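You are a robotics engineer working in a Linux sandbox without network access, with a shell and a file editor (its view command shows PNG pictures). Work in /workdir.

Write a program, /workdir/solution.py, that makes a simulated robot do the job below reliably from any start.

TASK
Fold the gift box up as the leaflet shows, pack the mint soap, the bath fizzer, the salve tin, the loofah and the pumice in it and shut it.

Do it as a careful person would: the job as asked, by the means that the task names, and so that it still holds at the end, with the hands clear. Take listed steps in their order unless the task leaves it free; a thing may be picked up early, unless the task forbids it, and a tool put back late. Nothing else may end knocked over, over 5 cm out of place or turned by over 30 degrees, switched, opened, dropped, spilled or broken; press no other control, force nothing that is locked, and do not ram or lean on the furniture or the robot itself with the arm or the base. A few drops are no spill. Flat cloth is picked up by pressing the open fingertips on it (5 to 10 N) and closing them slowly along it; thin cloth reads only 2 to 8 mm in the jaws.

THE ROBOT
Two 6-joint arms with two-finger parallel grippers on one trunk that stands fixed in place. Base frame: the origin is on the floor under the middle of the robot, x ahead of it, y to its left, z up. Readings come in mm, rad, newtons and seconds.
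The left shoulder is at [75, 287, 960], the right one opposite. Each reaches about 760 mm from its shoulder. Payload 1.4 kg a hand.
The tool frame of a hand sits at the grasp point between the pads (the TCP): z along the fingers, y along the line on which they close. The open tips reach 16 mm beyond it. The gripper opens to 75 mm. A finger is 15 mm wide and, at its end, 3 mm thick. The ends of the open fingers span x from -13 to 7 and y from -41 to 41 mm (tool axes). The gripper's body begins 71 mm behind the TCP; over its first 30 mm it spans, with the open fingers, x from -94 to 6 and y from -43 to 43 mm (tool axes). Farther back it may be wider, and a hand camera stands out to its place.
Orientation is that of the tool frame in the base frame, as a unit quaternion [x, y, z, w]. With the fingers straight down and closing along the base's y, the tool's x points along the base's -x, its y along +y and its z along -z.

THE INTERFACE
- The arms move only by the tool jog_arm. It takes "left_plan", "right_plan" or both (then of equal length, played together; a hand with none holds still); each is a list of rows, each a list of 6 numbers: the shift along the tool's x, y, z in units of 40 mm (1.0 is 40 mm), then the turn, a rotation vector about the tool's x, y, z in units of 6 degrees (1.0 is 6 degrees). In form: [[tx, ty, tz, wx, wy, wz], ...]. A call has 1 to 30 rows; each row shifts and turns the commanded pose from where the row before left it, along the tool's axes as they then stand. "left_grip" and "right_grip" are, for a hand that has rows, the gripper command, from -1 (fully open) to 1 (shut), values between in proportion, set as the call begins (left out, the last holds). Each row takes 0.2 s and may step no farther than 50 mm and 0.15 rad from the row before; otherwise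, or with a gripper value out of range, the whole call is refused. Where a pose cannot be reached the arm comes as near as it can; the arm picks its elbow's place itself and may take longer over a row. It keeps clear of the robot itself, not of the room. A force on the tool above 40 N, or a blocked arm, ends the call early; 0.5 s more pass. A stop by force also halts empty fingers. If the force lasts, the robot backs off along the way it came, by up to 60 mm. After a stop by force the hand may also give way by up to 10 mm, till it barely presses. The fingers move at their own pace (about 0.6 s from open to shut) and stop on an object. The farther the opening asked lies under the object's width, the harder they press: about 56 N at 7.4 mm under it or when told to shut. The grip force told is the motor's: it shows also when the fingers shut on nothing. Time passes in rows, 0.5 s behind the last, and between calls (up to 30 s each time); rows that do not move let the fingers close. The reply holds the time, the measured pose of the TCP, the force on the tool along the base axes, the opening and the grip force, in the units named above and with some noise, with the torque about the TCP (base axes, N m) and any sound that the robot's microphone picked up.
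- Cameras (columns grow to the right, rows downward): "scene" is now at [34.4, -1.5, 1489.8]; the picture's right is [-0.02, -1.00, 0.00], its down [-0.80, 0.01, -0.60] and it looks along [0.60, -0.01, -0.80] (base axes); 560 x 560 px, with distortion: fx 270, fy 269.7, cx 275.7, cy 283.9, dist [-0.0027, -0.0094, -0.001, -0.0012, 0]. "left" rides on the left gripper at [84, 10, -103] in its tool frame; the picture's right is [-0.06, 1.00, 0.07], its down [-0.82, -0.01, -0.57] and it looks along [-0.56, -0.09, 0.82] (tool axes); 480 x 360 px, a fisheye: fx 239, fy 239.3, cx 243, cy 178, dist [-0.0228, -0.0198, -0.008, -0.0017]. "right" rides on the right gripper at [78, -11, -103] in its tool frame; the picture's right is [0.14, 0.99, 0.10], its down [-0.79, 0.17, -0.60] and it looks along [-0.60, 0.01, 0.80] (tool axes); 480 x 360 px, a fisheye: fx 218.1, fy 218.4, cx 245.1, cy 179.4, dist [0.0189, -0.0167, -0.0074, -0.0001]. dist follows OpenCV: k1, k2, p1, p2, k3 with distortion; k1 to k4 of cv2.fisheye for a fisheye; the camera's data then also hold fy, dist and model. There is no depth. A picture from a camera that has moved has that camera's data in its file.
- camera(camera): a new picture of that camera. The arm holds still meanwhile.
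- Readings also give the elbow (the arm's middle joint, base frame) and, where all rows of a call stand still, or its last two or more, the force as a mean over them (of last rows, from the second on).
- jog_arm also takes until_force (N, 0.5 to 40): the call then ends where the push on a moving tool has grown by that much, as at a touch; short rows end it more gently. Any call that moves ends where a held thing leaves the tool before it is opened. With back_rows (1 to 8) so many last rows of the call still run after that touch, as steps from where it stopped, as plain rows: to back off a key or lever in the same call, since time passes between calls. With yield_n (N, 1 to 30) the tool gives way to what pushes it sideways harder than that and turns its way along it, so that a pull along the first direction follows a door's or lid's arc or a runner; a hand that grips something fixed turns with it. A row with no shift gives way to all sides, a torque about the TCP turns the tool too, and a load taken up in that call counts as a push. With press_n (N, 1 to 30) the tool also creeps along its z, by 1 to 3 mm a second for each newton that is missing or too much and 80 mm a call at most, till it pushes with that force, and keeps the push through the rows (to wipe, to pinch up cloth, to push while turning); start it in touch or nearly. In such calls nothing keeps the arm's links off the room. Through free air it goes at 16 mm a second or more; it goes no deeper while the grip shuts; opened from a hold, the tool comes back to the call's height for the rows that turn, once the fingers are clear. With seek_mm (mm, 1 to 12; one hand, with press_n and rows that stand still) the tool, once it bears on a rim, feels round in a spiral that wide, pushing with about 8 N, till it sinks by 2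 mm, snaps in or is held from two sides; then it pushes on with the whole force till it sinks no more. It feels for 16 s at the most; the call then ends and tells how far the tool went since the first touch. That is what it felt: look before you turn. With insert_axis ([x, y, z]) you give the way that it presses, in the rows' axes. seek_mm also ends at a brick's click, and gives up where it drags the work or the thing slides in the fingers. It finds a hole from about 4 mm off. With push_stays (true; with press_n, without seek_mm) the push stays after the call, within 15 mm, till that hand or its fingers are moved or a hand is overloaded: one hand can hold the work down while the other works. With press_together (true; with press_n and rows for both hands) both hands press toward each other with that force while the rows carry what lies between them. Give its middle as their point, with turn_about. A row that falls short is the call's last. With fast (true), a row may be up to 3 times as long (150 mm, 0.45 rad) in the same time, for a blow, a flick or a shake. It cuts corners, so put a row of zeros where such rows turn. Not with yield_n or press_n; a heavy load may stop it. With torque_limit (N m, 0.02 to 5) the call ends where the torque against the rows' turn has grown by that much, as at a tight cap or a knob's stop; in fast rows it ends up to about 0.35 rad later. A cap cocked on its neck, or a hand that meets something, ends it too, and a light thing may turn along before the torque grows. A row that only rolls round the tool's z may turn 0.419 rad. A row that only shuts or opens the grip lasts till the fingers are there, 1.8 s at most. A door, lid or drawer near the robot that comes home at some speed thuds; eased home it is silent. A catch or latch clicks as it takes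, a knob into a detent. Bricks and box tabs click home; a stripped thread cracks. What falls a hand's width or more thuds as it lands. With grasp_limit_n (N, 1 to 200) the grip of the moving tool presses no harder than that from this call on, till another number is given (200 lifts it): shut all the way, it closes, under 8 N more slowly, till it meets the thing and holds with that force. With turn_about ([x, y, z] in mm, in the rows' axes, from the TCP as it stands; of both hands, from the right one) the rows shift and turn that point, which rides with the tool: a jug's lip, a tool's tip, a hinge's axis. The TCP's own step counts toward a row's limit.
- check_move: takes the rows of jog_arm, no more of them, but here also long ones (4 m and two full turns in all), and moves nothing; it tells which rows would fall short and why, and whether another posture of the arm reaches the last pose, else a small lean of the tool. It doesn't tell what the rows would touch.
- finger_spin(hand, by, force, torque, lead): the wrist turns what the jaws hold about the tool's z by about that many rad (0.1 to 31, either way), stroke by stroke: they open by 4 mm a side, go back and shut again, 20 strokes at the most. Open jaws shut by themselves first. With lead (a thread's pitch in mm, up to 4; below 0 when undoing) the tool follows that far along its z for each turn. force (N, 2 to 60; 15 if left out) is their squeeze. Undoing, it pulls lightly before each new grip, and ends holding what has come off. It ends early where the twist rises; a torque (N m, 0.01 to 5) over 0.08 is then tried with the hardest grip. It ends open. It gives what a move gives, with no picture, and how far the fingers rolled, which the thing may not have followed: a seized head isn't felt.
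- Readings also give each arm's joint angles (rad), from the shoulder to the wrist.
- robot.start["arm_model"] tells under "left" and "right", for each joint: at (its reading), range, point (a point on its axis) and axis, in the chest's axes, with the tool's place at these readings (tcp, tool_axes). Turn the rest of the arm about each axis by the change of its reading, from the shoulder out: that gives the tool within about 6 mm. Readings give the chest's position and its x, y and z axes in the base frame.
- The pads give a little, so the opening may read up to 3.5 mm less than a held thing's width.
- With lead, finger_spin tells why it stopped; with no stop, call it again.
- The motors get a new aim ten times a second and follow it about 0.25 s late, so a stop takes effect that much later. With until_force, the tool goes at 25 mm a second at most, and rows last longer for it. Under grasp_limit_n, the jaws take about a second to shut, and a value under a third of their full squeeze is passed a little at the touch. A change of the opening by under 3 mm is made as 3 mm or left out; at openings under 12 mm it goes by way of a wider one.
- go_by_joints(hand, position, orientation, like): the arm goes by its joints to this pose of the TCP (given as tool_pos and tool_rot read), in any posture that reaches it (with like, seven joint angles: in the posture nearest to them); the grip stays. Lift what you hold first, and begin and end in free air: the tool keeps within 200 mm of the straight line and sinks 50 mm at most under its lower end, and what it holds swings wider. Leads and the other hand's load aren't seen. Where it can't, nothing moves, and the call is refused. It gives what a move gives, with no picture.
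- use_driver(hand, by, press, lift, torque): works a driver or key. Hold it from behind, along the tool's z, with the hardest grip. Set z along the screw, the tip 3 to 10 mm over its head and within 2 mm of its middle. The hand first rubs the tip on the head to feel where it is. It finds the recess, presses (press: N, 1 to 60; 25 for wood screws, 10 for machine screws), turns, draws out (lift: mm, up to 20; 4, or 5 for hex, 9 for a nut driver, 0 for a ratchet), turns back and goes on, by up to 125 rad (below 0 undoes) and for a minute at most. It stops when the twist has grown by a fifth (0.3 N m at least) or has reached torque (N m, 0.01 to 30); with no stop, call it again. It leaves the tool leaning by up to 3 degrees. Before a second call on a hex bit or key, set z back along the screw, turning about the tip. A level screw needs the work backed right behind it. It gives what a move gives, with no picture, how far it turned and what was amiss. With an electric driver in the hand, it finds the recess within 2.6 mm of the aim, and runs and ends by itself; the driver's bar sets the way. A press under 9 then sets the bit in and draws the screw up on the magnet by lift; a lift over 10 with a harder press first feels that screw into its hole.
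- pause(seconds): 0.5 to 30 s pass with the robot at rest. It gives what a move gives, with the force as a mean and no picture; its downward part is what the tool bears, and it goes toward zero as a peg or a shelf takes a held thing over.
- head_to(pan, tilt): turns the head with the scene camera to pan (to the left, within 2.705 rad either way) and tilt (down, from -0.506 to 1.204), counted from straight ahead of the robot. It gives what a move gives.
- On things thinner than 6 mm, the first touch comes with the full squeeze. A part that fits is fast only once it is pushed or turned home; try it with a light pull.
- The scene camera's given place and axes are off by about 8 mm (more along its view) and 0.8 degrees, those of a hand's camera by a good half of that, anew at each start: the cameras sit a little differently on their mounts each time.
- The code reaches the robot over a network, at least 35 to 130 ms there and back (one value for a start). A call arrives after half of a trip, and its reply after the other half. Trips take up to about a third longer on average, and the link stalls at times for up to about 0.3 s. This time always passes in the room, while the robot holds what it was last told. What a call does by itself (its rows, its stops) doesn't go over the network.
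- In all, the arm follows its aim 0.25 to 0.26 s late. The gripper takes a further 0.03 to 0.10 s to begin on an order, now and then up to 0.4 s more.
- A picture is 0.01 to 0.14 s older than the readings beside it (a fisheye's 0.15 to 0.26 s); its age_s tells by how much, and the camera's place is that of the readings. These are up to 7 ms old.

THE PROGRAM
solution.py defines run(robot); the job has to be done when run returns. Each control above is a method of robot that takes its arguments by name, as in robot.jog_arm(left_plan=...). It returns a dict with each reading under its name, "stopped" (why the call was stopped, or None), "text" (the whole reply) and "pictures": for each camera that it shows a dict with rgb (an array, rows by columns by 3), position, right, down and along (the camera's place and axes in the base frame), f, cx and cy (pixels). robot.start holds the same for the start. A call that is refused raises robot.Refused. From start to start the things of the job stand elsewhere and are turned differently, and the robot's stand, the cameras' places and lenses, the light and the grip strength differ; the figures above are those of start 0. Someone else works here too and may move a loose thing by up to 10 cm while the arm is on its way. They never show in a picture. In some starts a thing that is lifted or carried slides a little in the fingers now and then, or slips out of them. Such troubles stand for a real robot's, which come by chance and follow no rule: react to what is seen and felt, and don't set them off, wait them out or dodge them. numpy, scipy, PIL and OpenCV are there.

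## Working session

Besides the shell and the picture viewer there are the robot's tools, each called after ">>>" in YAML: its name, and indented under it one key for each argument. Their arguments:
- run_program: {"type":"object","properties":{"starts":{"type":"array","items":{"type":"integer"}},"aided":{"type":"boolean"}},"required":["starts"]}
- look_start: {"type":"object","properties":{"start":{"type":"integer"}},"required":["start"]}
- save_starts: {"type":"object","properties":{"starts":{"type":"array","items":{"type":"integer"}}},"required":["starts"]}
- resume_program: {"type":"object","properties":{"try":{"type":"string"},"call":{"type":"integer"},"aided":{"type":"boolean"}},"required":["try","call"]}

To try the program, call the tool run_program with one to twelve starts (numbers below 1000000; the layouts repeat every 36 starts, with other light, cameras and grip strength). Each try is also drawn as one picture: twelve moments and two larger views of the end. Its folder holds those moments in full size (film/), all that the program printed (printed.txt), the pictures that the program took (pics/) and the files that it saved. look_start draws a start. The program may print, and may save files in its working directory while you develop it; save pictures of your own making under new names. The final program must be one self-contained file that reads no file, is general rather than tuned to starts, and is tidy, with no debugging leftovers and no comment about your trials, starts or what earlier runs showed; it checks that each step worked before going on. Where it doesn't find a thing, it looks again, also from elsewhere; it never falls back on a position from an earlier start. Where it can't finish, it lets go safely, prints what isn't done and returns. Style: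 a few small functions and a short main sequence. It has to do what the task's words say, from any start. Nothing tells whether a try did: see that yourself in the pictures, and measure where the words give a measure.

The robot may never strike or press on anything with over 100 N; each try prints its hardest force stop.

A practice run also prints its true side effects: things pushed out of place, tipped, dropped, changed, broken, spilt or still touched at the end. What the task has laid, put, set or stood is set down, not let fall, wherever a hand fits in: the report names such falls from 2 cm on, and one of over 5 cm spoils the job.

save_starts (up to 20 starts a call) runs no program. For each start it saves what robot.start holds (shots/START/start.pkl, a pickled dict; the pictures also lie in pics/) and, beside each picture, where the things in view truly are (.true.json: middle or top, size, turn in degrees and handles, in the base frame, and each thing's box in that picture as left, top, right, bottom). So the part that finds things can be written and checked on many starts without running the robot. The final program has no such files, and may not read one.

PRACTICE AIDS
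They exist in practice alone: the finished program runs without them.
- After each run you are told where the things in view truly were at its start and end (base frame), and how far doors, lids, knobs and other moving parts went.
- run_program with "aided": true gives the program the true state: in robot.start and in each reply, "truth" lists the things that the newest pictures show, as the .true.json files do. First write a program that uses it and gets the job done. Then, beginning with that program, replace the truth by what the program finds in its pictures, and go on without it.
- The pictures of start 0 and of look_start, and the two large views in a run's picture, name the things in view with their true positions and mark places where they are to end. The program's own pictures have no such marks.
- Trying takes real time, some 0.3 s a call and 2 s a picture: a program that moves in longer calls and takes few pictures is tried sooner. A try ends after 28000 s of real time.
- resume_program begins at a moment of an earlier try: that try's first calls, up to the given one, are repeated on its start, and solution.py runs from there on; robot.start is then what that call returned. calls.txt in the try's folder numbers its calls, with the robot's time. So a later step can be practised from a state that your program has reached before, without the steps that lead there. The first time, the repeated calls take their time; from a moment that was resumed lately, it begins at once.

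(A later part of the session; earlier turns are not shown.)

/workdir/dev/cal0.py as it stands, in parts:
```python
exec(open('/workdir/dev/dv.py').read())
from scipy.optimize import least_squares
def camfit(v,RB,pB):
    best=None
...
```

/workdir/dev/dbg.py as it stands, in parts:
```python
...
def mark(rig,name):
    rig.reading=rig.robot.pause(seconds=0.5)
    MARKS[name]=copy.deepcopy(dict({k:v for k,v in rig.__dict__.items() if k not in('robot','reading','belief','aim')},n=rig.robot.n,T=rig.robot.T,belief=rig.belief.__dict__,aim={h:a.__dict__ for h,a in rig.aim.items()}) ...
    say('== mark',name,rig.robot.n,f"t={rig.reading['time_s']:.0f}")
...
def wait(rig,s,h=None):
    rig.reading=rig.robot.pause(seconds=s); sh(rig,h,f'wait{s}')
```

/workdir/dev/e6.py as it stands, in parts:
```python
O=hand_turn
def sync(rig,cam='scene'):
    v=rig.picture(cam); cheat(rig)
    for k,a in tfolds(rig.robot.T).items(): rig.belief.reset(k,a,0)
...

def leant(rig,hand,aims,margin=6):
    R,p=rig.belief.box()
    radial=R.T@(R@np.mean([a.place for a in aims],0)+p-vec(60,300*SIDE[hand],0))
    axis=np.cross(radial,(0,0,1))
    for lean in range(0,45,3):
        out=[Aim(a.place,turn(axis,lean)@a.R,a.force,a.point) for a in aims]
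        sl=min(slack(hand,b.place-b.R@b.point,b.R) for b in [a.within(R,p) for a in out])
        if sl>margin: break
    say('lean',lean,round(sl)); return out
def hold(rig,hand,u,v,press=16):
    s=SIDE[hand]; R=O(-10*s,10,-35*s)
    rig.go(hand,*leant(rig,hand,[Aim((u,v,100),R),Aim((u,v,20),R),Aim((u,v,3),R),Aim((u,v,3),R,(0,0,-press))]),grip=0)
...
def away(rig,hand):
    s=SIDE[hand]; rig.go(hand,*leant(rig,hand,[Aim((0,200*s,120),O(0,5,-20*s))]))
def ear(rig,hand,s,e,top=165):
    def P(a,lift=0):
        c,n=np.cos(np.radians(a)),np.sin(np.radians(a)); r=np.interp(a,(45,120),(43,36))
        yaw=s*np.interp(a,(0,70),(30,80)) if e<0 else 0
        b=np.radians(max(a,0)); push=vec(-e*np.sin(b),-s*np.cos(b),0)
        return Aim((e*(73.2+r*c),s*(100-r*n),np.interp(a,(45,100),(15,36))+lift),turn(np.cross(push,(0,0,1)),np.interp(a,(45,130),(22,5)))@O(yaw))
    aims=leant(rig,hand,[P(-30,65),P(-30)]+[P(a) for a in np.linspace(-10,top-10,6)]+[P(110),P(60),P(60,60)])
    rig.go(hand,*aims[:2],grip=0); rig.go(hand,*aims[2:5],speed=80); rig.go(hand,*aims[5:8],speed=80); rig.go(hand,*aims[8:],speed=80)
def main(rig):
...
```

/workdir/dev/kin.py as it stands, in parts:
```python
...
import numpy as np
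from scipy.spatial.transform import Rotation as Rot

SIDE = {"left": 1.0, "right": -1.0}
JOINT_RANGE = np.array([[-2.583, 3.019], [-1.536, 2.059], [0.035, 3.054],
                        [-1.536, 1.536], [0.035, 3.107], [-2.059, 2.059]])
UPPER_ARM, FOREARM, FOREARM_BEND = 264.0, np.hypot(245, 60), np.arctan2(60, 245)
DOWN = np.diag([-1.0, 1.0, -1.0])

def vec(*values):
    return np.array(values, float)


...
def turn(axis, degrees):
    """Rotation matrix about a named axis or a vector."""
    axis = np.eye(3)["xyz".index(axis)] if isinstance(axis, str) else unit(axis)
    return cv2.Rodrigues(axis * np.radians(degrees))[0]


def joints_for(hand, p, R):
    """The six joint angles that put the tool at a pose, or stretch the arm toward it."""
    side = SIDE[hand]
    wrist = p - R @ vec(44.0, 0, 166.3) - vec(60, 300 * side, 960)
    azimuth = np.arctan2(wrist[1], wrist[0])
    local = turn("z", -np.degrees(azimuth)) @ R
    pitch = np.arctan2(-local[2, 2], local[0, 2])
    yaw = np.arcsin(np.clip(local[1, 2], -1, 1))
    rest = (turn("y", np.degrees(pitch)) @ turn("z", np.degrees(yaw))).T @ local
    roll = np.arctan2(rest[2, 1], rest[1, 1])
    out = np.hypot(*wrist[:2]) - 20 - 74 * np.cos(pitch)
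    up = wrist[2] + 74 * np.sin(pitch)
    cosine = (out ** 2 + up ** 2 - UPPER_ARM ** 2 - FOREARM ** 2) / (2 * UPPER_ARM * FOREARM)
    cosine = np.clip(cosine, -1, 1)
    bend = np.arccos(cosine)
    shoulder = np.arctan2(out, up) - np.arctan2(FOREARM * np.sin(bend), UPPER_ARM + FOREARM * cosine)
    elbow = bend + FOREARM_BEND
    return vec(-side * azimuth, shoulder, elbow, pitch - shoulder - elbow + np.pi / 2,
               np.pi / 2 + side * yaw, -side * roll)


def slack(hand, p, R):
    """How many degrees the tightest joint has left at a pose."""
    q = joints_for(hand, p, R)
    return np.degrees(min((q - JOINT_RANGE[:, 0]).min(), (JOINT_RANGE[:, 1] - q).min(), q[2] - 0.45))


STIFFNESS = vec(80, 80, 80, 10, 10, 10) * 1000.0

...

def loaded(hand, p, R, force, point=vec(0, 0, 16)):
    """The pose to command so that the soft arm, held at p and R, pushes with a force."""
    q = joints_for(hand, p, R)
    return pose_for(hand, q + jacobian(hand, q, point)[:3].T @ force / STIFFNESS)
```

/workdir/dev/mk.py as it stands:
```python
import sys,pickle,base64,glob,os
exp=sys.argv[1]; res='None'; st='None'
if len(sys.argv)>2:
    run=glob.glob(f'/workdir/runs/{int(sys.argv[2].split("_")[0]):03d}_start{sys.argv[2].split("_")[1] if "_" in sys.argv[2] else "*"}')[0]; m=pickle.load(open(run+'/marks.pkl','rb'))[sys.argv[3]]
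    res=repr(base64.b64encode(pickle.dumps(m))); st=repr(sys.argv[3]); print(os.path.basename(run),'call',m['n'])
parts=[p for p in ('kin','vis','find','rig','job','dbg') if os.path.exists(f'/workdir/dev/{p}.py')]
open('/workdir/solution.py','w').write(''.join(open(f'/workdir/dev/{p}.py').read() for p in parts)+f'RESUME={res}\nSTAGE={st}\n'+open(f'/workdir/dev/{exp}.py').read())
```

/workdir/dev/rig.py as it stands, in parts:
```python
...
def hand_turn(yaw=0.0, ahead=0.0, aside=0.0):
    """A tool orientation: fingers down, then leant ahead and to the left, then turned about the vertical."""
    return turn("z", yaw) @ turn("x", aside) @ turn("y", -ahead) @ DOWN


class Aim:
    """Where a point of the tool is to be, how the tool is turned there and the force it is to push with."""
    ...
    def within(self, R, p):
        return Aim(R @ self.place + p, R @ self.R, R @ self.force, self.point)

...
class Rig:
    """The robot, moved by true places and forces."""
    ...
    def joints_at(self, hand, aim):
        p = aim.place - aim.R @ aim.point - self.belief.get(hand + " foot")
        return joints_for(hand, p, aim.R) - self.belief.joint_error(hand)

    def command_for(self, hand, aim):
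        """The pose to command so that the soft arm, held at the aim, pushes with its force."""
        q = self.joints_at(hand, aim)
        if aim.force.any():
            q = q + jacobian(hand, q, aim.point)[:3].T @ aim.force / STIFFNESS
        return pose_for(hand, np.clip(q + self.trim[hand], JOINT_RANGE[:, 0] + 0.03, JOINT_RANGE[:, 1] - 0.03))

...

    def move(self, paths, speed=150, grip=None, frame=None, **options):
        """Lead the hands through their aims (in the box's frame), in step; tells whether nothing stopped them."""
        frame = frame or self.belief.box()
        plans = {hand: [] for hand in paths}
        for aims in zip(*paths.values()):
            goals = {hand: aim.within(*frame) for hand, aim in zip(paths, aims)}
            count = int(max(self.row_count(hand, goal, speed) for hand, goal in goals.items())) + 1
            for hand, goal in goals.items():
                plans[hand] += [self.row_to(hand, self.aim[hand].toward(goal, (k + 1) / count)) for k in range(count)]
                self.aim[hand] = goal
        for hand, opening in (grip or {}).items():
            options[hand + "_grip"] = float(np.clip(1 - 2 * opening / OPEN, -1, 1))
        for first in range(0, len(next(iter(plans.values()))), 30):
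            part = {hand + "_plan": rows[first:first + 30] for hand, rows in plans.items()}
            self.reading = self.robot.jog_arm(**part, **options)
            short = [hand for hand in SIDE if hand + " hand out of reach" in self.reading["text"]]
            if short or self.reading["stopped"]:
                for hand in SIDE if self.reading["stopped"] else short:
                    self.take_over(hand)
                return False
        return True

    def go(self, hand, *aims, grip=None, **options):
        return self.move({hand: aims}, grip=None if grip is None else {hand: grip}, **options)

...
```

>>> resume_program:
  try: "021_start27"
  call: 127
  aided: true

```text
start 27: the program ran to its end; ended at 217 s after 30 calls; force stops 0; side effects: gb is still touched; picture: runs/024_start27/film.png
truly, at the start (base frame, mm): gift box middle [368.0, 120.0, 733.0], turned -84.0 degrees; mint soap middle [384.0, -274.0, 752.0], turned 57.0 degrees; gift box inside top [370.0, 121.0, 735.0], turned -84.0 degrees; bath fizzer middle [412.0, -210.0, 752.0], turned -143.0 degrees; salve tin middle [305.0, -267.0, 752.0], turned -82.0 degrees; loofah middle [333.0, -169.0, 753.0]; pumice middle [378.0, -97.0, 753.0], turned 0.0 degrees; gift box front wall middle [267.0, 110.0, 733.0], turned to -0.0 degrees (shut 90.0, open 0.0); gift box wall top middle [240.0, 107.0, 733.0], turned to -0.0 degrees (shut 90.0, open 0.0); gift box inner wall middle [212.0, 104.0, 733.0], turned to -0.0 degrees (shut 90.0, open 0.0); treats board middle [362.0, -198.0, 736.0], turned 159.0 degrees; gift box right front ear middle [279.0, -11.0, 733.0], turned to -0.0 degrees (shut 90.0, open 0.0); gift box right side middle [381.0, 0.0, 733.0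], turned to 0.0 degrees (shut 90.0, open 0.0); gift box left front ear middle [253.0, 230.0, 733.0], turned to -0.0 degrees (shut 90.0, open 0.0); gift box left side middle [355.0, 241.0, 733.0], turned to 0.0 degrees (shut 90.0, open 0.0); gift box back wall middle [469.0, 131.0, 733.0], turned to -0.0 degrees (shut 90.0, open 0.0)
truly, at the end (base frame, mm): gift box middle [390.0, 160.0, 733.0], turned -89.0 degrees; mint soap middle [384.0, -274.0, 752.0], turned 57.0 degrees; gift box inside top [392.0, 160.0, 735.0], turned -89.0 degrees; bath fizzer middle [412.0, -210.0, 752.0], turned -143.0 degrees; salve tin middle [305.0, -267.0, 752.0], turned -82.0 degrees; loofah middle [333.0, -169.0, 753.0]; pumice middle [378.0, -97.0, 753.0], turned 0.0 degrees; gift box left side middle [388.0, 262.0, 757.0], turned to 77.3 degrees (shut 90.0, open 0.0); gift box left back ear middle [471.0, 238.0, 763.0], turned to 71.7 degrees (shut 90.0, open 0.0); gift box back wall middle [492.0, 162.0, 733.0], turned to 0.0 degrees (shut 90.0, open 0.0); gift box left front ear middle [311.0, 232.0, 764.0], turned to 80.1 degrees (shut 90.0, open 0.0); gift box front wall middle [289.0, 157.0, 733.0], turned to 0.1 degrees (shut 90.0, open 0.0); gift box right back ear middle [470.0, 78.0, 767.0], turned to 79.7 degrees (shut 90.0, open 0.0); gift box right side middle [393.0, 52.0, 755.0], turned to 63.2 degrees (shut 90.0, open 0.0); gift box wall top middle [261.0, 157.0, 733.0], turned to -0.0 degrees (shut 90.0, open 0.0); gift box right front ear middle [290.0, 50.0, 755.0], turned to 0.6 degrees (shut 90.0, open 0.0)
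truly, parts that move: gift box front wall turns from 90 (shut) to 0 (open) degrees: -0 at the start, -0 to 0.1 on the way, 0.1 at the end; gift box wall top turns from 90 (shut) to 0 (open) degrees: -0 at the start, -0 to -0 on the way, -0 at the end; gift box inner wall turns from 90 (shut) to 0 (open) degrees: -0 at the start, -0 to -0 on the way, -0 at the end; gift box right front ear turns from 90 (shut) to 0 (open) degrees: -0 at the start, -0.9 to 6.5 on the way, 0.6 at the end; gift box right side turns from 90 (shut) to 0 (open) degrees: 0 at the start, 0 to 92.1 on the way, 63.2 at the end; gift box left front ear turns from 90 (shut) to 0 (open) degrees: -0 at the start, -0 to 158 on the way, 80.1 at the end; gift box left side turns from 90 (shut) to 0 (open) degrees: 0 at the start, 0 to 84.2 on the way, 77.3 at the end; gift box back wall turns from 90 (shut) to 0 (open) degrees: -0 at the start, -0 to -0 on the way, 0 at the end
```

```bash
cd /workdir; dev/L | cut -c1-150
```

```text
lean 0 31
128 l [0 200 120] [-0. 199.3 119.6] F [0 -1 -1] w30 | [1.4 -10.3 -0.8] -0.6 ls=80
lean 0 50
131 r [0 -25 3] [-1.1 -29.5 1.8] F [1 0 18] w0 | [1.5 -2.3 -0.8] -0.6 ls=80 rbe=-0.9 rfe=-0.9 rs=80
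lean 9 13
132 l [110 121 15] [111.2 121.9 17.3] F [-1 0 2] w0 | [1.5 -2.3 -0.8] -0.6 ls=80 rbe=-0.9 rfe=-0.9 rs=80
133 l [97 65 19] [100.5 69.6 19.3] F [-9 2 1] w0 | [1.5 -2.3 -0.8] -0.6 lbe=55 ls=84 rbe=-0.9 rfe=-0.9 rs=80
134 l [41 85 36] [43.4 79.7 34.1] F [3 -2 0] w0 | [1.5 -2.3 -0.8] -0.6 lbe=146 ls=72 rbe=-0.9 rfe=-0.9 rs=80
135 l [94 64 81] [91.3 62.7 75.1] F [-7 -1 -1] w0 | [1.5 -2.3 -0.8] -0.6 lbe=73 ls=72 rbe=-0.9 rfe=-0.9 rs=80
lean 0 16
136 l [-110 121 15] [-110.7 120.7 15.5] F [0 -1 1] w0 | [1.5 -2.3 -0.8] -0.6 ls=72 rbe=-0.9 rfe=-0.9 rs=80
137 l [-97 65 19] [-102.7 66.7 15.5] F [2 1 0] w0 | [1.5 -2.3 -0.8] -0.6 lfe=56 ls=80 rbe=-0.9 rfe=-0.9 rs=80
138 l [-41 85 36] [-50.7 82.2 35.] F [-3 0 1] w0 | [1.5 -2.3 -0.8] -0.6 lbe=73 lfe=158 ls=75 rbe=-0.8 rfe=-0.9 rs=80
139 l [-94 64 81] [-96.3 63.2 77.9] F [0 0 -1] w0 | [1.5 -2.3 -0.8] -0.6 lfe=80 ls=75 rbe=-0.8 rfe=-0.9 rs=80
lean 0 32
140 l [0 200 120] [-1.2 197.8 120.] F [-5 -2 -1] w0 | [1.5 -2.3 -0.8] -0.6 lbe=73 lfe=80 ls=75 rbe=-0.8 rfe=-0.9 rs=80
141 r [0 -25 103] [-1.4 -28.1 97.8] F [-1 -1 -3] w0 | [1.5 -2.3 -0.8] -0.6 lbe=73 lfe=80 ls=75 rbe=-0.8 rfe=-0.9 rs=80
lean 0 47
142 r [0 -200 120] [-1.6 -197.5 116.8] F [-3 -2 -1] w0 | [1.5 -2.3 -0.8] -0.6 lbe=73 lfe=80 ls=75 rbe=-0.8 rfe=-0.9 rs=80
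lean 0 50
145 l [10 25 3] [10.9 27.1 3.7] F [-1 1 18] w0 | [1.5 -0.3 -0.8] -0.6 lbe=72 lfe=80 ls=77 rbe=-0.8 rs=80
lean 30 7
146 r [110 -121 15] [109.1 -121. 15.6] F [-3 -1 1] w0 | [1.5 -0.3 -0.8] -0.6 lbe=72 lfe=80 ls=77 rbe=-0.8 rs=80
147 r [97 -65 19] [102.2 -69.5 19.7] F [-7 -5 0] w0 | [1.5 -0.3 -0.8] -0.6 lbe=72 lfe=80 ls=77 rbe=54 rs=80
148 r [41 -85 36] [46.7 -83.1 37.6] F [8 5 -1] w0 | [1.5 -0.3 -0.8] -0.6 lbe=72 lfe=80 ls=77 rbe=158 rfe=-0.9 rs=74
149 r [94 -64 81] [91.8 -65.3 72.] F [-1 0 -1] w0 | [1.5 -0.3 -0.8] -0.6 lbe=72 lfe=80 ls=77 rbe=80 rs=73
lean 42 -19
 !! 150 right hand out of reach, approached as far as the arm can row 9 (row 9: the arm would meet the robot's body; short by 22.0 mm and 0.0 rad)
150 r [-115 -134 89] [-114.8 -134.2 89.4] F [0 1 0] w0 | [1.5 -0.3 -0.8] -0.6 lbe=72 lfe=80 ls=77 rbe=80 rfe=-0.9 rs=73
 !! 151 right hand out of reach, approached as far as the arm can row 1 (row 1: the arm would meet the robot's body; short by 14.0 mm and 0.0 rad)
151 r [-115 -134 89] [-114.8 -134.3 89.4] F [1 0 1] w0 | [1.5 -0.3 -0.8] -0.6 lbe=72 lfe=80 ls=77 rbe=80 rfe=-0.9 rs=73
 !! 152 right hand out of reach, approached as far as the arm can row 6 (row 6: the arm would meet the robot's body; short by 15.0 mm and 0.07 rad)
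152 r [-94 -72 59] [-93.6 -71.5 59.4] F [-1 -1 4] w0 | [1.5 -0.3 -0.8] -0.6 lbe=72 lfe=80 ls=77 rfe=6.5 rs=92
 !! 153 right hand out of reach, approached as far as the arm can row 4 (row 4: the arm would meet the robot's body; short by 9.0 mm and 0.07 rad)
153 r [-82 -59 57] [-82.4 -58.9 57.3] F [-1 -2 9] w0 | [1.5 -0.3 -0.8] -0.6 lbe=72 lfe=80 ls=77 rfe=5.7 rs=92
lean 0 47
154 r [0 -200 120] [-10.1 -215.2 90.7] F [-2 1 -1] w0 | [2.5 -1.3 -0.8] 0.4 lbe=72 lfe=80 ls=77 rbe=80 rfe=0.6 rs=63
== mark ears 157 t=217
```

```bash
cd /workdir
python3 - <<'E'
s=open('/workdir/dev/kin.py').read()
s=s.replace("""    cosine = np.clip(cosine, -1, 1)
    bend = np.arccos(cosine)
    shoulder = np.arctan2(out, up) - np.arctan2(FOREARM * np.sin(bend), UPPER_ARM + FOREARM * cosine)
    elbow = bend + FOREARM_BEND
""","""    bend = np.arccos(np.clip(cosine, -1, 1))
    shoulder = np.arctan2(out, up) - np.arctan2(FOREARM * np.sin(bend), UPPER_ARM + FOREARM * np.cos(bend))
    elbow = bend + FOREARM_BEND - max(cosine - 1, 0)
""")
a=s.index('def slack'); b=s.index('STIFFNESS =')
s=s[:a]+'''def margins(hand, p, R):
    """What is left at a pose to each joint's limit (degrees) and to the robot's own mounting plate (2 mm)."""
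    q = joints_for(hand, p, R)
    parts = HAND_PARTS[:, :3] @ R.T + p
    plate = np.maximum(parts[:, 0] - PLATE_FRONT, parts[:, 2] - PLATE_TOP) - HAND_PARTS[:, 3]
    return np.r_[np.degrees(np.r_[q - JOINT_RANGE[:, 0], JOINT_RANGE[:, 1] - q, q[2] - 0.5]), plate / 2]


def slack(hand, p, R):
    return margins(hand, p, R).min()


'''+s[b:]
s=s.replace("DOWN = np.diag","HAND_PARTS = np.array([[84, 0, -104, 32], [-44, 0, -90, 55], [-44, 0, -166, 50]], float)\nPLATE_FRONT, PLATE_TOP = 150.0, 900.0\nDOWN = np.diag")
s=s[:s.index('def loaded')]
open('/workdir/dev/kin.py','w').write(s)
s=open('/workdir/dev/rig.py').read()
s=s.replace('''    def command_for(self''','''    def eased(self, hand, aim):
        """The aim with its orientation changed as little as the arm needs to get there."""
        def turned(x):
            return cv2.Rodrigues(x)[0] @ aim.R

        def faults(x):
            q = self.joints_at(hand, Aim(aim.place, turned(x), point=aim.point))
            left = np.r_[margins(hand, aim.place - turned(x) @ aim.point, turned(x)), 118 - abs(np.degrees(q[5]))]
            return np.r_[x * vec(3, 3, 2), np.minimum(left - 7, 0)]

        if not faults(np.zeros(3)).any():
            return aim
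        return Aim(aim.place, turned(least_squares(faults, np.zeros(3), x_scale=0.2, max_nfev=60).x), aim.force, aim.point)

    def command_for(self''')
s=s.replace("def move(self, paths, speed=150, grip=None, frame=None, **options):","def move(self, paths, speed=150, grip=None, frame=None, **options):")
s=s.replace("goals = {hand: aim.within(*frame) for","goals = {hand: self.eased(hand, aim.within(*frame)) for")
open('/workdir/dev/rig.py','w').write(s)
s=open('/workdir/dev/kin.py').read().replace("from scipy.spatial","from scipy.optimize import least_squares\nfrom scipy.spatial"); open('/workdir/dev/kin.py','w').write(s)
s=open('/workdir/dev/e6.py').read()
a=s.index('def leant'); b=s.index('def hold')
s=s[:a]+"def leant(rig,hand,aims): return aims\n"+s[b:]
s=s.replace("rig.go(hand,*aims[5:8],speed=80);","rig.go(hand,*aims[5:8],speed=80); wait(rig,3,hand);")
open('/workdir/dev/e6.py','w').write(s)
E
cat > /tmp/t.py <<'E'
import time
for f in ('kin','vis','rig'): exec(open(f'/workdir/dev/{f}.py').read())
class R: start={h+'_tool_pos':[300,0,900] for h in SIDE}|{h+'_tool_rot':[0,1,0,0] for h in SIDE}
rig=Rig(R)
for h,p,o in (('right',(280,40,750),hand_turn(-80,0,20)),('right',(500,100,750),hand_turn(0,0,0)),('left',(240,200,750),DOWN),('left',(680,200,750),DOWN),('right',(210,160,735),hand_turn(90))):
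    t=time.time(); a=rig.eased(h,Aim(p,o)); print(np.degrees(Rot.from_matrix(a.R@o.T).as_rotvec()).round(),slack(h,a.place-a.R@a.point,a.R),time.time()-t)
E
python3 /tmp/t.py; python3 dev/mk.py e6 21_27 sides
```

```text
[ 1.  1. 22.] 6.97677149530262 0.006722688674926758
[ 15. -17.  -6.] 6.988207746949521 0.009726762771606445
[ 0. 17.  0.] 6.960689850680325 0.005858659744262695
[ -5. -32.   2.] 6.982081210993146 0.013458251953125
[ 1.  3. -3.] 6.988685595476852 0.006608486175537109
021_start27 call 127
```

>>> resume_program:
  try: "021_start27"
  call: 127
  aided: true

```text
start 27: the program ran to its end; ended at 233 s after 34 calls; force stops 0; side effects: gb is still touched; picture: runs/025_start27/film.png
truly, at the start (base frame, mm): gift box middle [368.0, 120.0, 733.0], turned -84.0 degrees; mint soap middle [384.0, -274.0, 752.0], turned 57.0 degrees; gift box inside top [370.0, 121.0, 735.0], turned -84.0 degrees; bath fizzer middle [412.0, -210.0, 752.0], turned -143.0 degrees; salve tin middle [305.0, -267.0, 752.0], turned -82.0 degrees; loofah middle [333.0, -169.0, 753.0]; pumice middle [378.0, -97.0, 753.0], turned 0.0 degrees; gift box front wall middle [267.0, 110.0, 733.0], turned to -0.0 degrees (shut 90.0, open 0.0); gift box wall top middle [240.0, 107.0, 733.0], turned to -0.0 degrees (shut 90.0, open 0.0); gift box inner wall middle [212.0, 104.0, 733.0], turned to -0.0 degrees (shut 90.0, open 0.0); treats board middle [362.0, -198.0, 736.0], turned 159.0 degrees; gift box right front ear middle [279.0, -11.0, 733.0], turned to -0.0 degrees (shut 90.0, open 0.0); gift box right side middle [381.0, 0.0, 733.0], turned to 0.0 degrees (shut 90.0, open 0.0); gift box left front ear middle [253.0, 230.0, 733.0], turned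 to -0.0 degrees (shut 90.0, open 0.0); gift box left side middle [355.0, 241.0, 733.0], turned to 0.0 degrees (shut 90.0, open 0.0); gift box back wall middle [469.0, 131.0, 733.0], turned to -0.0 degrees (shut 90.0, open 0.0)
truly, at the end (base frame, mm): gift box middle [396.0, 164.0, 733.0], turned -86.0 degrees; mint soap middle [384.0, -274.0, 752.0], turned 57.0 degrees; gift box inside top [398.0, 164.0, 735.0], turned -86.0 degrees; bath fizzer middle [412.0, -210.0, 752.0], turned -143.0 degrees; salve tin middle [305.0, -267.0, 752.0], turned -82.0 degrees; loofah middle [333.0, -169.0, 753.0]; pumice middle [378.0, -97.0, 753.0], turned 0.0 degrees; gift box left side middle [389.0, 264.0, 758.0], turned to 81.1 degrees (shut 90.0, open 0.0); gift box left back ear middle [469.0, 243.0, 762.0], turned to 80.1 degrees (shut 90.0, open 0.0); gift box back wall middle [497.0, 171.0, 733.0], turned to 0.0 degrees (shut 90.0, open 0.0); gift box left front ear middle [318.0, 229.0, 762.0], turned to 89.4 degrees (shut 90.0, open 0.0); gift box front wall middle [295.0, 156.0, 733.0], turned to 0.0 degrees (shut 90.0, open 0.0); gift box right back ear middle [476.0, 94.0, 763.0], turned to 87.3 degrees (shut 90.0, open 0.0); gift box right side middle [404.0, 62.0, 757.0], turned to 77.4 degrees (shut 90.0, open 0.0); gift box wall top middle [268.0, 154.0, 733.0], turned to -0.0 degrees (shut 90.0, open 0.0); gift box right front ear middle [306.0, 72.0, 761.0], turned to 36.3 degrees (shut 90.0, open 0.0)
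truly, parts that move: gift box front wall turns from 90 (shut) to 0 (open) degrees: -0 at the start, -0 to -0 on the way, 0 at the end; gift box wall top turns from 90 (shut) to 0 (open) degrees: -0 at the start, -0 to -0 on the way, -0 at the end; gift box inner wall turns from 90 (shut) to 0 (open) degrees: -0 at the start, -0 to -0 on the way, -0 at the end; gift box right front ear turns from 90 (shut) to 0 (open) degrees: -0 at the start, -0.9 to 67.7 on the way, 36.3 at the end; gift box right side turns from 90 (shut) to 0 (open) degrees: 0 at the start, 0 to 84.1 on the way, 77.4 at the end; gift box left front ear turns from 90 (shut) to 0 (open) degrees: -0 at the start, -0 to 156.5 on the way, 89.4 at the end; gift box left side turns from 90 (shut) to 0 (open) degrees: 0 at the start, 0 to 81.1 on the way, 81.1 at the end; gift box back wall turns from 90 (shut) to 0 (open) degrees: -0 at the start, -0 to -0 on the way, 0 at the end
```

```bash
cd /workdir; dev/L | cut -c1-150 | tail -16
```

```text
142 l [0 200 120] [-0.3 197.6 120.5] F [-4 -3 0] w0 | [1.5 -2.3 -0.8] -0.6 lbe=82 lfe=90 ls=75 rbe=-0.8 rfe=-0.9 rs=80
143 r [0 -25 103] [-2.1 -27.7 97.9] F [1 1 -2] w0 | [1.5 -2.3 -0.8] -0.6 lbe=82 lfe=90 ls=75 rbe=-0.8 rfe=-0.9 rs=80
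144 r [0 -200 120] [-1. -198.4 117.] F [2 1 0] w0 | [1.5 -2.3 -0.8] -0.6 lbe=82 lfe=90 ls=75 rbe=-0.8 rfe=-0.9 rs=80
147 l [10 25 3] [12.6 24.9 3.7] F [-1 1 19] w0 | [1.5 2.7 -0.8] -0.6 lbe=80 lfe=90 ls=81 rbe=-0.8 rs=80
148 r [110 -121 15] [108.9 -121. 15.6] F [-6 -3 0] w0 | [1.5 2.7 -0.8] -0.6 lbe=80 lfe=90 ls=81 rbe=-0.8 rs=80
149 r [97 -65 19] [102. -73. 15.2] F [4 0 0] w0 | [1.5 2.7 -0.8] -0.6 lbe=80 lfe=90 ls=81 rbe=47 rs=80
150 r [41 -85 36] [45.7 -82.7 33.6] F [5 4 0] w0 | [1.5 2.7 -0.8] -0.6 lbe=80 lfe=90 ls=81 rbe=154 rfe=-0.9 rs=72
151 wait3 r [41 -85 36] [45.4 -82.7 33.2] F [2 1 0] w0 | [1.5 2.7 -0.8] -0.6 lbe=80 lfe=90 ls=81 rbe=154 rfe=-0.9 rs=72
152 r [94 -64 81] [91.8 -64.2 75.8] F [2 1 -3] w0 | [1.5 2.7 -0.8] -0.6 lbe=80 lfe=89 ls=81 rbe=88 rs=72
153 r [-110 -121 15] [-111.5 -122.4 17.4] F [-3 -2 3] w0 | [1.5 2.7 -0.8] -0.6 lbe=80 lfe=89 ls=81 rbe=88 rfe=-0.9 rs=72
154 r [-97 -65 19] [-104.4 -73.3 14.8] F [-2 -3 1] w0 | [1.5 2.7 -0.8] -0.6 lbe=80 lfe=89 ls=81 rfe=41 rs=84
155 r [-41 -85 36] [-74. -90.3 34.2] F [-5 -1 -1] w0 | [8.5 2.6 -0.8] 3.4 lbe=80 lfe=89 ls=81 rbe=87 rfe=68 rs=84
156 wait3 r [-41 -85 36] [-74. -90.3 34.1] F [-6 -1 0] w0 | [8.5 2.6 -0.8] 3.4 lbe=80 lfe=89 ls=81 rbe=87 rfe=68 rs=84
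157 r [-94 -64 81] [-94.4 -67.2 77.6] F [1 0 -2] w0 | [8.5 2.6 -0.8] 3.4 lbe=80 lfe=89 ls=81 rbe=87 rfe=36
158 r [0 -200 120] [-0.5 -199.3 119.3] F [5 3 0] w0 | [8.5 2.6 -0.8] 3.4 lbe=80 lfe=89 ls=81 rbe=87 rfe=36 rs=77
== mark ears 161 t=233
```

```bash
cd /workdir; python3 - <<'E'
s=open('/workdir/dev/e6.py').read()
a=s.index('def ear')
s=s[:a]+'''def ear(rig,hand,s,e,now=0,top=165):
    yaw=0 if e>0 else 30*s if now<25 else -120*s
    if e<0 and now<25: top=100
    def P(a,lift=0):
        c,n=np.cos(np.radians(a)),np.sin(np.radians(a)); r=np.interp(a,(45,120),(43,38))
        b=np.radians(max(a,0)); push=vec(-e*np.sin(b),-s*np.cos(b),0)
        return Aim((e*(73.2+r*c),s*(100-r*n),np.interp(a,(45,100),(15,36))+lift),turn(np.cross(push,(0,0,1)),np.interp(a,(45,130),(22,5)))@O(yaw))
    rig.go(hand,P(now-30,65),P(now-30),grip=0); rig.go(hand,*[P(a) for a in np.linspace(now-10,top-10,6)],speed=80); wait(rig,3,hand)
    rig.go(hand,P(top*.66),P(top*.36),P(top*.36,60),speed=80)
def main(rig):
    ear(rig,'right',-1,-1,36)
    away(rig,'right');sync(rig)
    mark(rig,'ears')
    h='right'; v=10
    A=lambda u,w,F=(0,0,0),l=8:Aim((u,v,w),O(90,0,l),F,(0,3,16))
    def arc(th,r,fr,ft=0):
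        c,s=np.cos(np.radians(th)),np.sin(np.radians(th))
        return A(-76.5-r*c,r*s,(fr*c+ft*s,0,-fr*s+ft*c))
    H=lambda f:Aim((10,25,3),O(-10,10,-35),(f,0,-20))
    rig.move({h:[A(-190,110),A(-190,10)],'left':[H(0)]*2}); rig.go(h,A(-188,0),A(-188,0,(0,0,-3)),speed=40)
    rig.move({h:[A(-178,0,(11,0,-2))],'left':[H(-3)]},speed=40)
    for th in (10,25,45,70,92): rig.go(h,arc(th,102,10 if th<50 else 6,3))
    mark(rig,'front')
    for u,w in ((-50,88),(-35,60),(-40,30),(-60,15),(-80,15)): rig.go(h,A(u,w,l=0),speed=80)
    mark(rig,'roll')
'''
open('/workdir/dev/e6.py','w').write(s)
E
python3 dev/mk.py e6 25_27 ears
```

```text
025_start27 call 161
```

>>> resume_program:
  try: "025_start27"
  call: 161
  aided: true

```text
start 27: the program ran to its end; ended at 274 s after 23 calls; force stops 0; side effects: gb is still touched; gb left side is still touched; gb left back ear is still touched; picture: runs/026_start27/film.png
truly, at the start (base frame, mm): gift box middle [368.0, 120.0, 733.0], turned -84.0 degrees; mint soap middle [384.0, -274.0, 752.0], turned 57.0 degrees; gift box inside top [370.0, 121.0, 735.0], turned -84.0 degrees; bath fizzer middle [412.0, -210.0, 752.0], turned -143.0 degrees; salve tin middle [305.0, -267.0, 752.0], turned -82.0 degrees; loofah middle [333.0, -169.0, 753.0]; pumice middle [378.0, -97.0, 753.0], turned 0.0 degrees; gift box front wall middle [267.0, 110.0, 733.0], turned to -0.0 degrees (shut 90.0, open 0.0); gift box wall top middle [240.0, 107.0, 733.0], turned to -0.0 degrees (shut 90.0, open 0.0); gift box inner wall middle [212.0, 104.0, 733.0], turned to -0.0 degrees (shut 90.0, open 0.0); treats board middle [362.0, -198.0, 736.0], turned 159.0 degrees; gift box right front ear middle [279.0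, -11.0, 733.0], turned to -0.0 degrees (shut 90.0, open 0.0); gift box right side middle [381.0, 0.0, 733.0], turned to 0.0 degrees (shut 90.0, open 0.0); gift box left front ear middle [253.0, 230.0, 733.0], turned to -0.0 degrees (shut 90.0, open 0.0); gift box left side middle [355.0, 241.0, 733.0], turned to 0.0 degrees (shut 90.0, open 0.0); gift box back wall middle [469.0, 131.0, 733.0], turned to -0.0 degrees (shut 90.0, open 0.0)
truly, at the end (base frame, mm): gift box middle [396.0, 164.0, 733.0], turned -86.0 degrees; mint soap middle [384.0, -274.0, 752.0], turned 57.0 degrees; gift box inside top [398.0, 164.0, 735.0], turned -86.0 degrees; bath fizzer middle [412.0, -210.0, 752.0], turned -143.0 degrees; salve tin middle [305.0, -267.0, 752.0], turned -82.0 degrees; loofah middle [333.0, -169.0, 753.0]; pumice middle [378.0, -97.0, 753.0], turned 0.0 degrees; gift box left side middle [389.0, 264.0, 758.0], turned to 80.9 degrees (shut 90.0, open 0.0); gift box left back ear middle [469.0, 243.0, 762.0], turned to 79.9 degrees (shut 90.0, open 0.0); gift box left front ear middle [318.0, 229.0, 762.0], turned to 89.4 degrees (shut 90.0, open 0.0); gift box back wall middle [497.0, 171.0, 733.0], turned to 0.0 degrees (shut 90.0, open 0.0); gift box front wall middle [295.0, 156.0, 733.0], turned to 0.0 degrees (shut 90.0, open 0.0); gift box right front ear middle [327.0, 81.0, 766.0], turned to 85.1 degrees (shut 90.0, open 0.0); gift box wall top middle [269.0, 154.0, 736.0], turned to 41.3 degrees (shut 90.0, open 0.0); gift box inner wall middle [249.0, 152.0, 755.0], turned to 4.2 degrees (shut 90.0, open 0.0); gift box right back ear middle [477.0, 91.0, 765.0], turned to 87.3 degrees (shut 90.0, open 0.0)
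truly, parts that move: gift box front wall turns from 90 (shut) to 0 (open) degrees: -0 at the start, -0 to 6.7 on the way, 0 at the end; gift box wall top turns from 90 (shut) to 0 (open) degrees: -0 at the start, -0 to 57.1 on the way, 41.3 at the end; gift box inner wall turns from 90 (shut) to 0 (open) degrees: -0 at the start, -0 to 20.3 on the way, 4.2 at the end; gift box right front ear turns from 90 (shut) to 0 (open) degrees: -0 at the start, -0.9 to 149.5 on the way, 85.1 at the end; gift box right side turns from 90 (shut) to 0 (open) degrees: 0 at the start, 0 to 84.1 on the way, 70.8 at the end; gift box left front ear turns from 90 (shut) to 0 (open) degrees: -0 at the start, -0 to 156.5 on the way, 89.4 at the end; gift box left side turns from 90 (shut) to 0 (open) degrees: 0 at the start, 0 to 81.1 on the way, 80.9 at the end; gift box back wall turns from 90 (shut) to 0 (open) degrees: -0 at the start, -0 to -0 on the way, 0 at the end
```

```bash
cd /workdir; dev/L | cut -c1-170
```

```text
162 r [-116 -96 15] [-116.9 -95.6 17.] F [0 0 1] w0 | [1.3 -2.4 -0.8] -0.6 lbe=80 lfe=89 ls=81 rfe=36 rs=77
163 r [-39 -84 36] [-40.3 -80.7 36.7] F [0 2 0] w0 | [1.3 -2.4 -0.8] -0.6 lbe=80 lfe=89 ls=81 rbe=87 rfe=149 rs=71
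164 wait3 r [-39 -84 36] [-40.6 -80.6 36.3] F [-1 0 0] w0 | [1.3 -2.4 -0.8] -0.6 lbe=80 lfe=89 ls=81 rbe=87 rfe=150 rs=71
165 r [-95 -64 80] [-94. -65.8 76.1] F [-1 -1 -1] w0 | [1.3 -2.4 -0.8] -0.6 lbe=80 lfe=89 ls=81 rbe=87 rfe=85 rs=71
166 r [0 -200 120] [-1. -200.9 116.2] F [2 0 0] w0 | [1.3 -2.4 -0.8] -0.6 lbe=80 lfe=89 ls=81 rbe=87 rfe=85 rs=71
== mark ears 169 t=254
 !! 170 right hand out of reach, approached as far as the arm can row 13 (row 13: the arm would meet the other arm; short by 10.0 mm and 0.052 rad)
170 l [10 25 3] [13.3 22.2 3.5] F [1 -1 18] w0 r [-180 2 128] [-179.5 1.6 128.] F [4 7 0] w0 | [1.5 -2.3 -0.8] -0.6 lbe=80 lfe=89 ls=81 rbe=87 rs=71
171 r [-188 10 0] [-186.2 6.5 6.1] F [-2 -5 7] w0 | [1.5 -2.3 -0.8] -0.6 lbe=80 lfe=89 ls=81 rbe=87 rs=71
172 l [10 25 3] [9.4 22. 2.4] F [4 -1 20] w0 r [-178 10 0] [-179.3 4.9 6.] F [-10 3 4] w0 | [1.5 -2.3 -0.8] -0.6 lbe=80 lfe=89 ls=81 rbe=87 rs=71
173 r [-177 10 18] [-178.6 5.2 11.9] F [-6 9 -2] w0 | [1.5 -2.3 -0.8] -0.6 front=1.0 inner=1.5 lbe=80 lfe=89 ls=81 rbe=87 rfe=85 top=1.6
174 r [-169 10 43] [-172.3 4.2 36.2] F [-6 9 0] w0 | [2.5 -2.4 -0.8] -0.6 front=6.7 inner=9.9 lbe=80 lfe=89 ls=81 rbe=87 rfe=85 top=11
175 r [-149 10 72] [-136.9 3.7 60.9] F [-2 4 3] w0 | [2.5 -2.4 -0.8] -0.6 front=5.6 inner=20 lbe=80 lfe=89 ls=81 rbe=87 rfe=85 top=57
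176 r [-111 10 96] [-88.1 -1.3 73.6] F [5 7 -1] w0 | [2.5 -2.4 -0.8] -0.6 inner=4.2 lbe=80 lfe=89 ls=81 rbe=87 rfe=85 top=41
177 r [-73 10 102] [-62. -3.3 76.2] F [6 8 0] w0 | [2.5 -2.4 -0.8] -0.6 inner=4.2 lbe=80 lfe=89 ls=81 rbe=87 rfe=85 top=41
== mark front 178 t=269
 !! 179 right hand out of reach, approached as far as the arm can row 2 (row 2: the arm would meet the other arm; short by 6.0 mm and 0.035 rad)
179 r [-52 0 99] [-51.7 0.5 99.1] F [-5 -8 1] w0 | [2.5 -2.4 -0.8] -0.6 inner=4.2 lbe=80 lfe=89 ls=81 rbe=87 rfe=85 top=41
 !! 180 right hand out of reach, approached as far as the arm can row 1 (row 1: the arm would meet the other arm; short by 15.0 mm and 0.035 rad)
180 r [-51 1 100] [-51.5 0.7 99.8] F [-1 -1 0] w0 | [1.5 -2.3 -0.8] -0.6 inner=4.2 lbe=80 lfe=89 ls=81 rbe=87 rfe=85 top=41
 !! 181 right hand out of reach, approached as far as the arm can row 2 (row 2: the arm would meet the other arm; short by 14.0 mm and 0.0 rad)
181 r [-50 3 90] [-49.9 3.1 90.] F [-1 -3 0] w0 | [1.5 -2.3 -0.8] -0.6 inner=4.2 lbe=80 lfe=89 ls=81 rbe=87 rfe=85 top=41
 !! 182 right hand out of reach, approached as far as the arm can row 1 (row 1: the arm would meet the other arm; short by 15.0 mm and 0.017 rad)
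182 r [-50 3 90] [-49.9 3.1 90.1] F [-1 -2 1] w0 | [1.5 -2.3 -0.8] -0.6 inner=4.2 lbe=80 lfe=89 ls=81 rbe=87 rfe=85 top=41
 !! 183 right hand out of reach, approached as far as the arm can row 1 (row 1: the arm would meet the other arm; short by 13.0 mm and 0.017 rad)
183 r [-50 3 90] [-49.9 3.1 90.1] F [-1 -2 0] w0 | [1.5 -2.3 -0.8] -0.6 inner=4.2 lbe=80 lfe=89 ls=81 rbe=87 rfe=85 top=41
== mark roll 184 t=274
```

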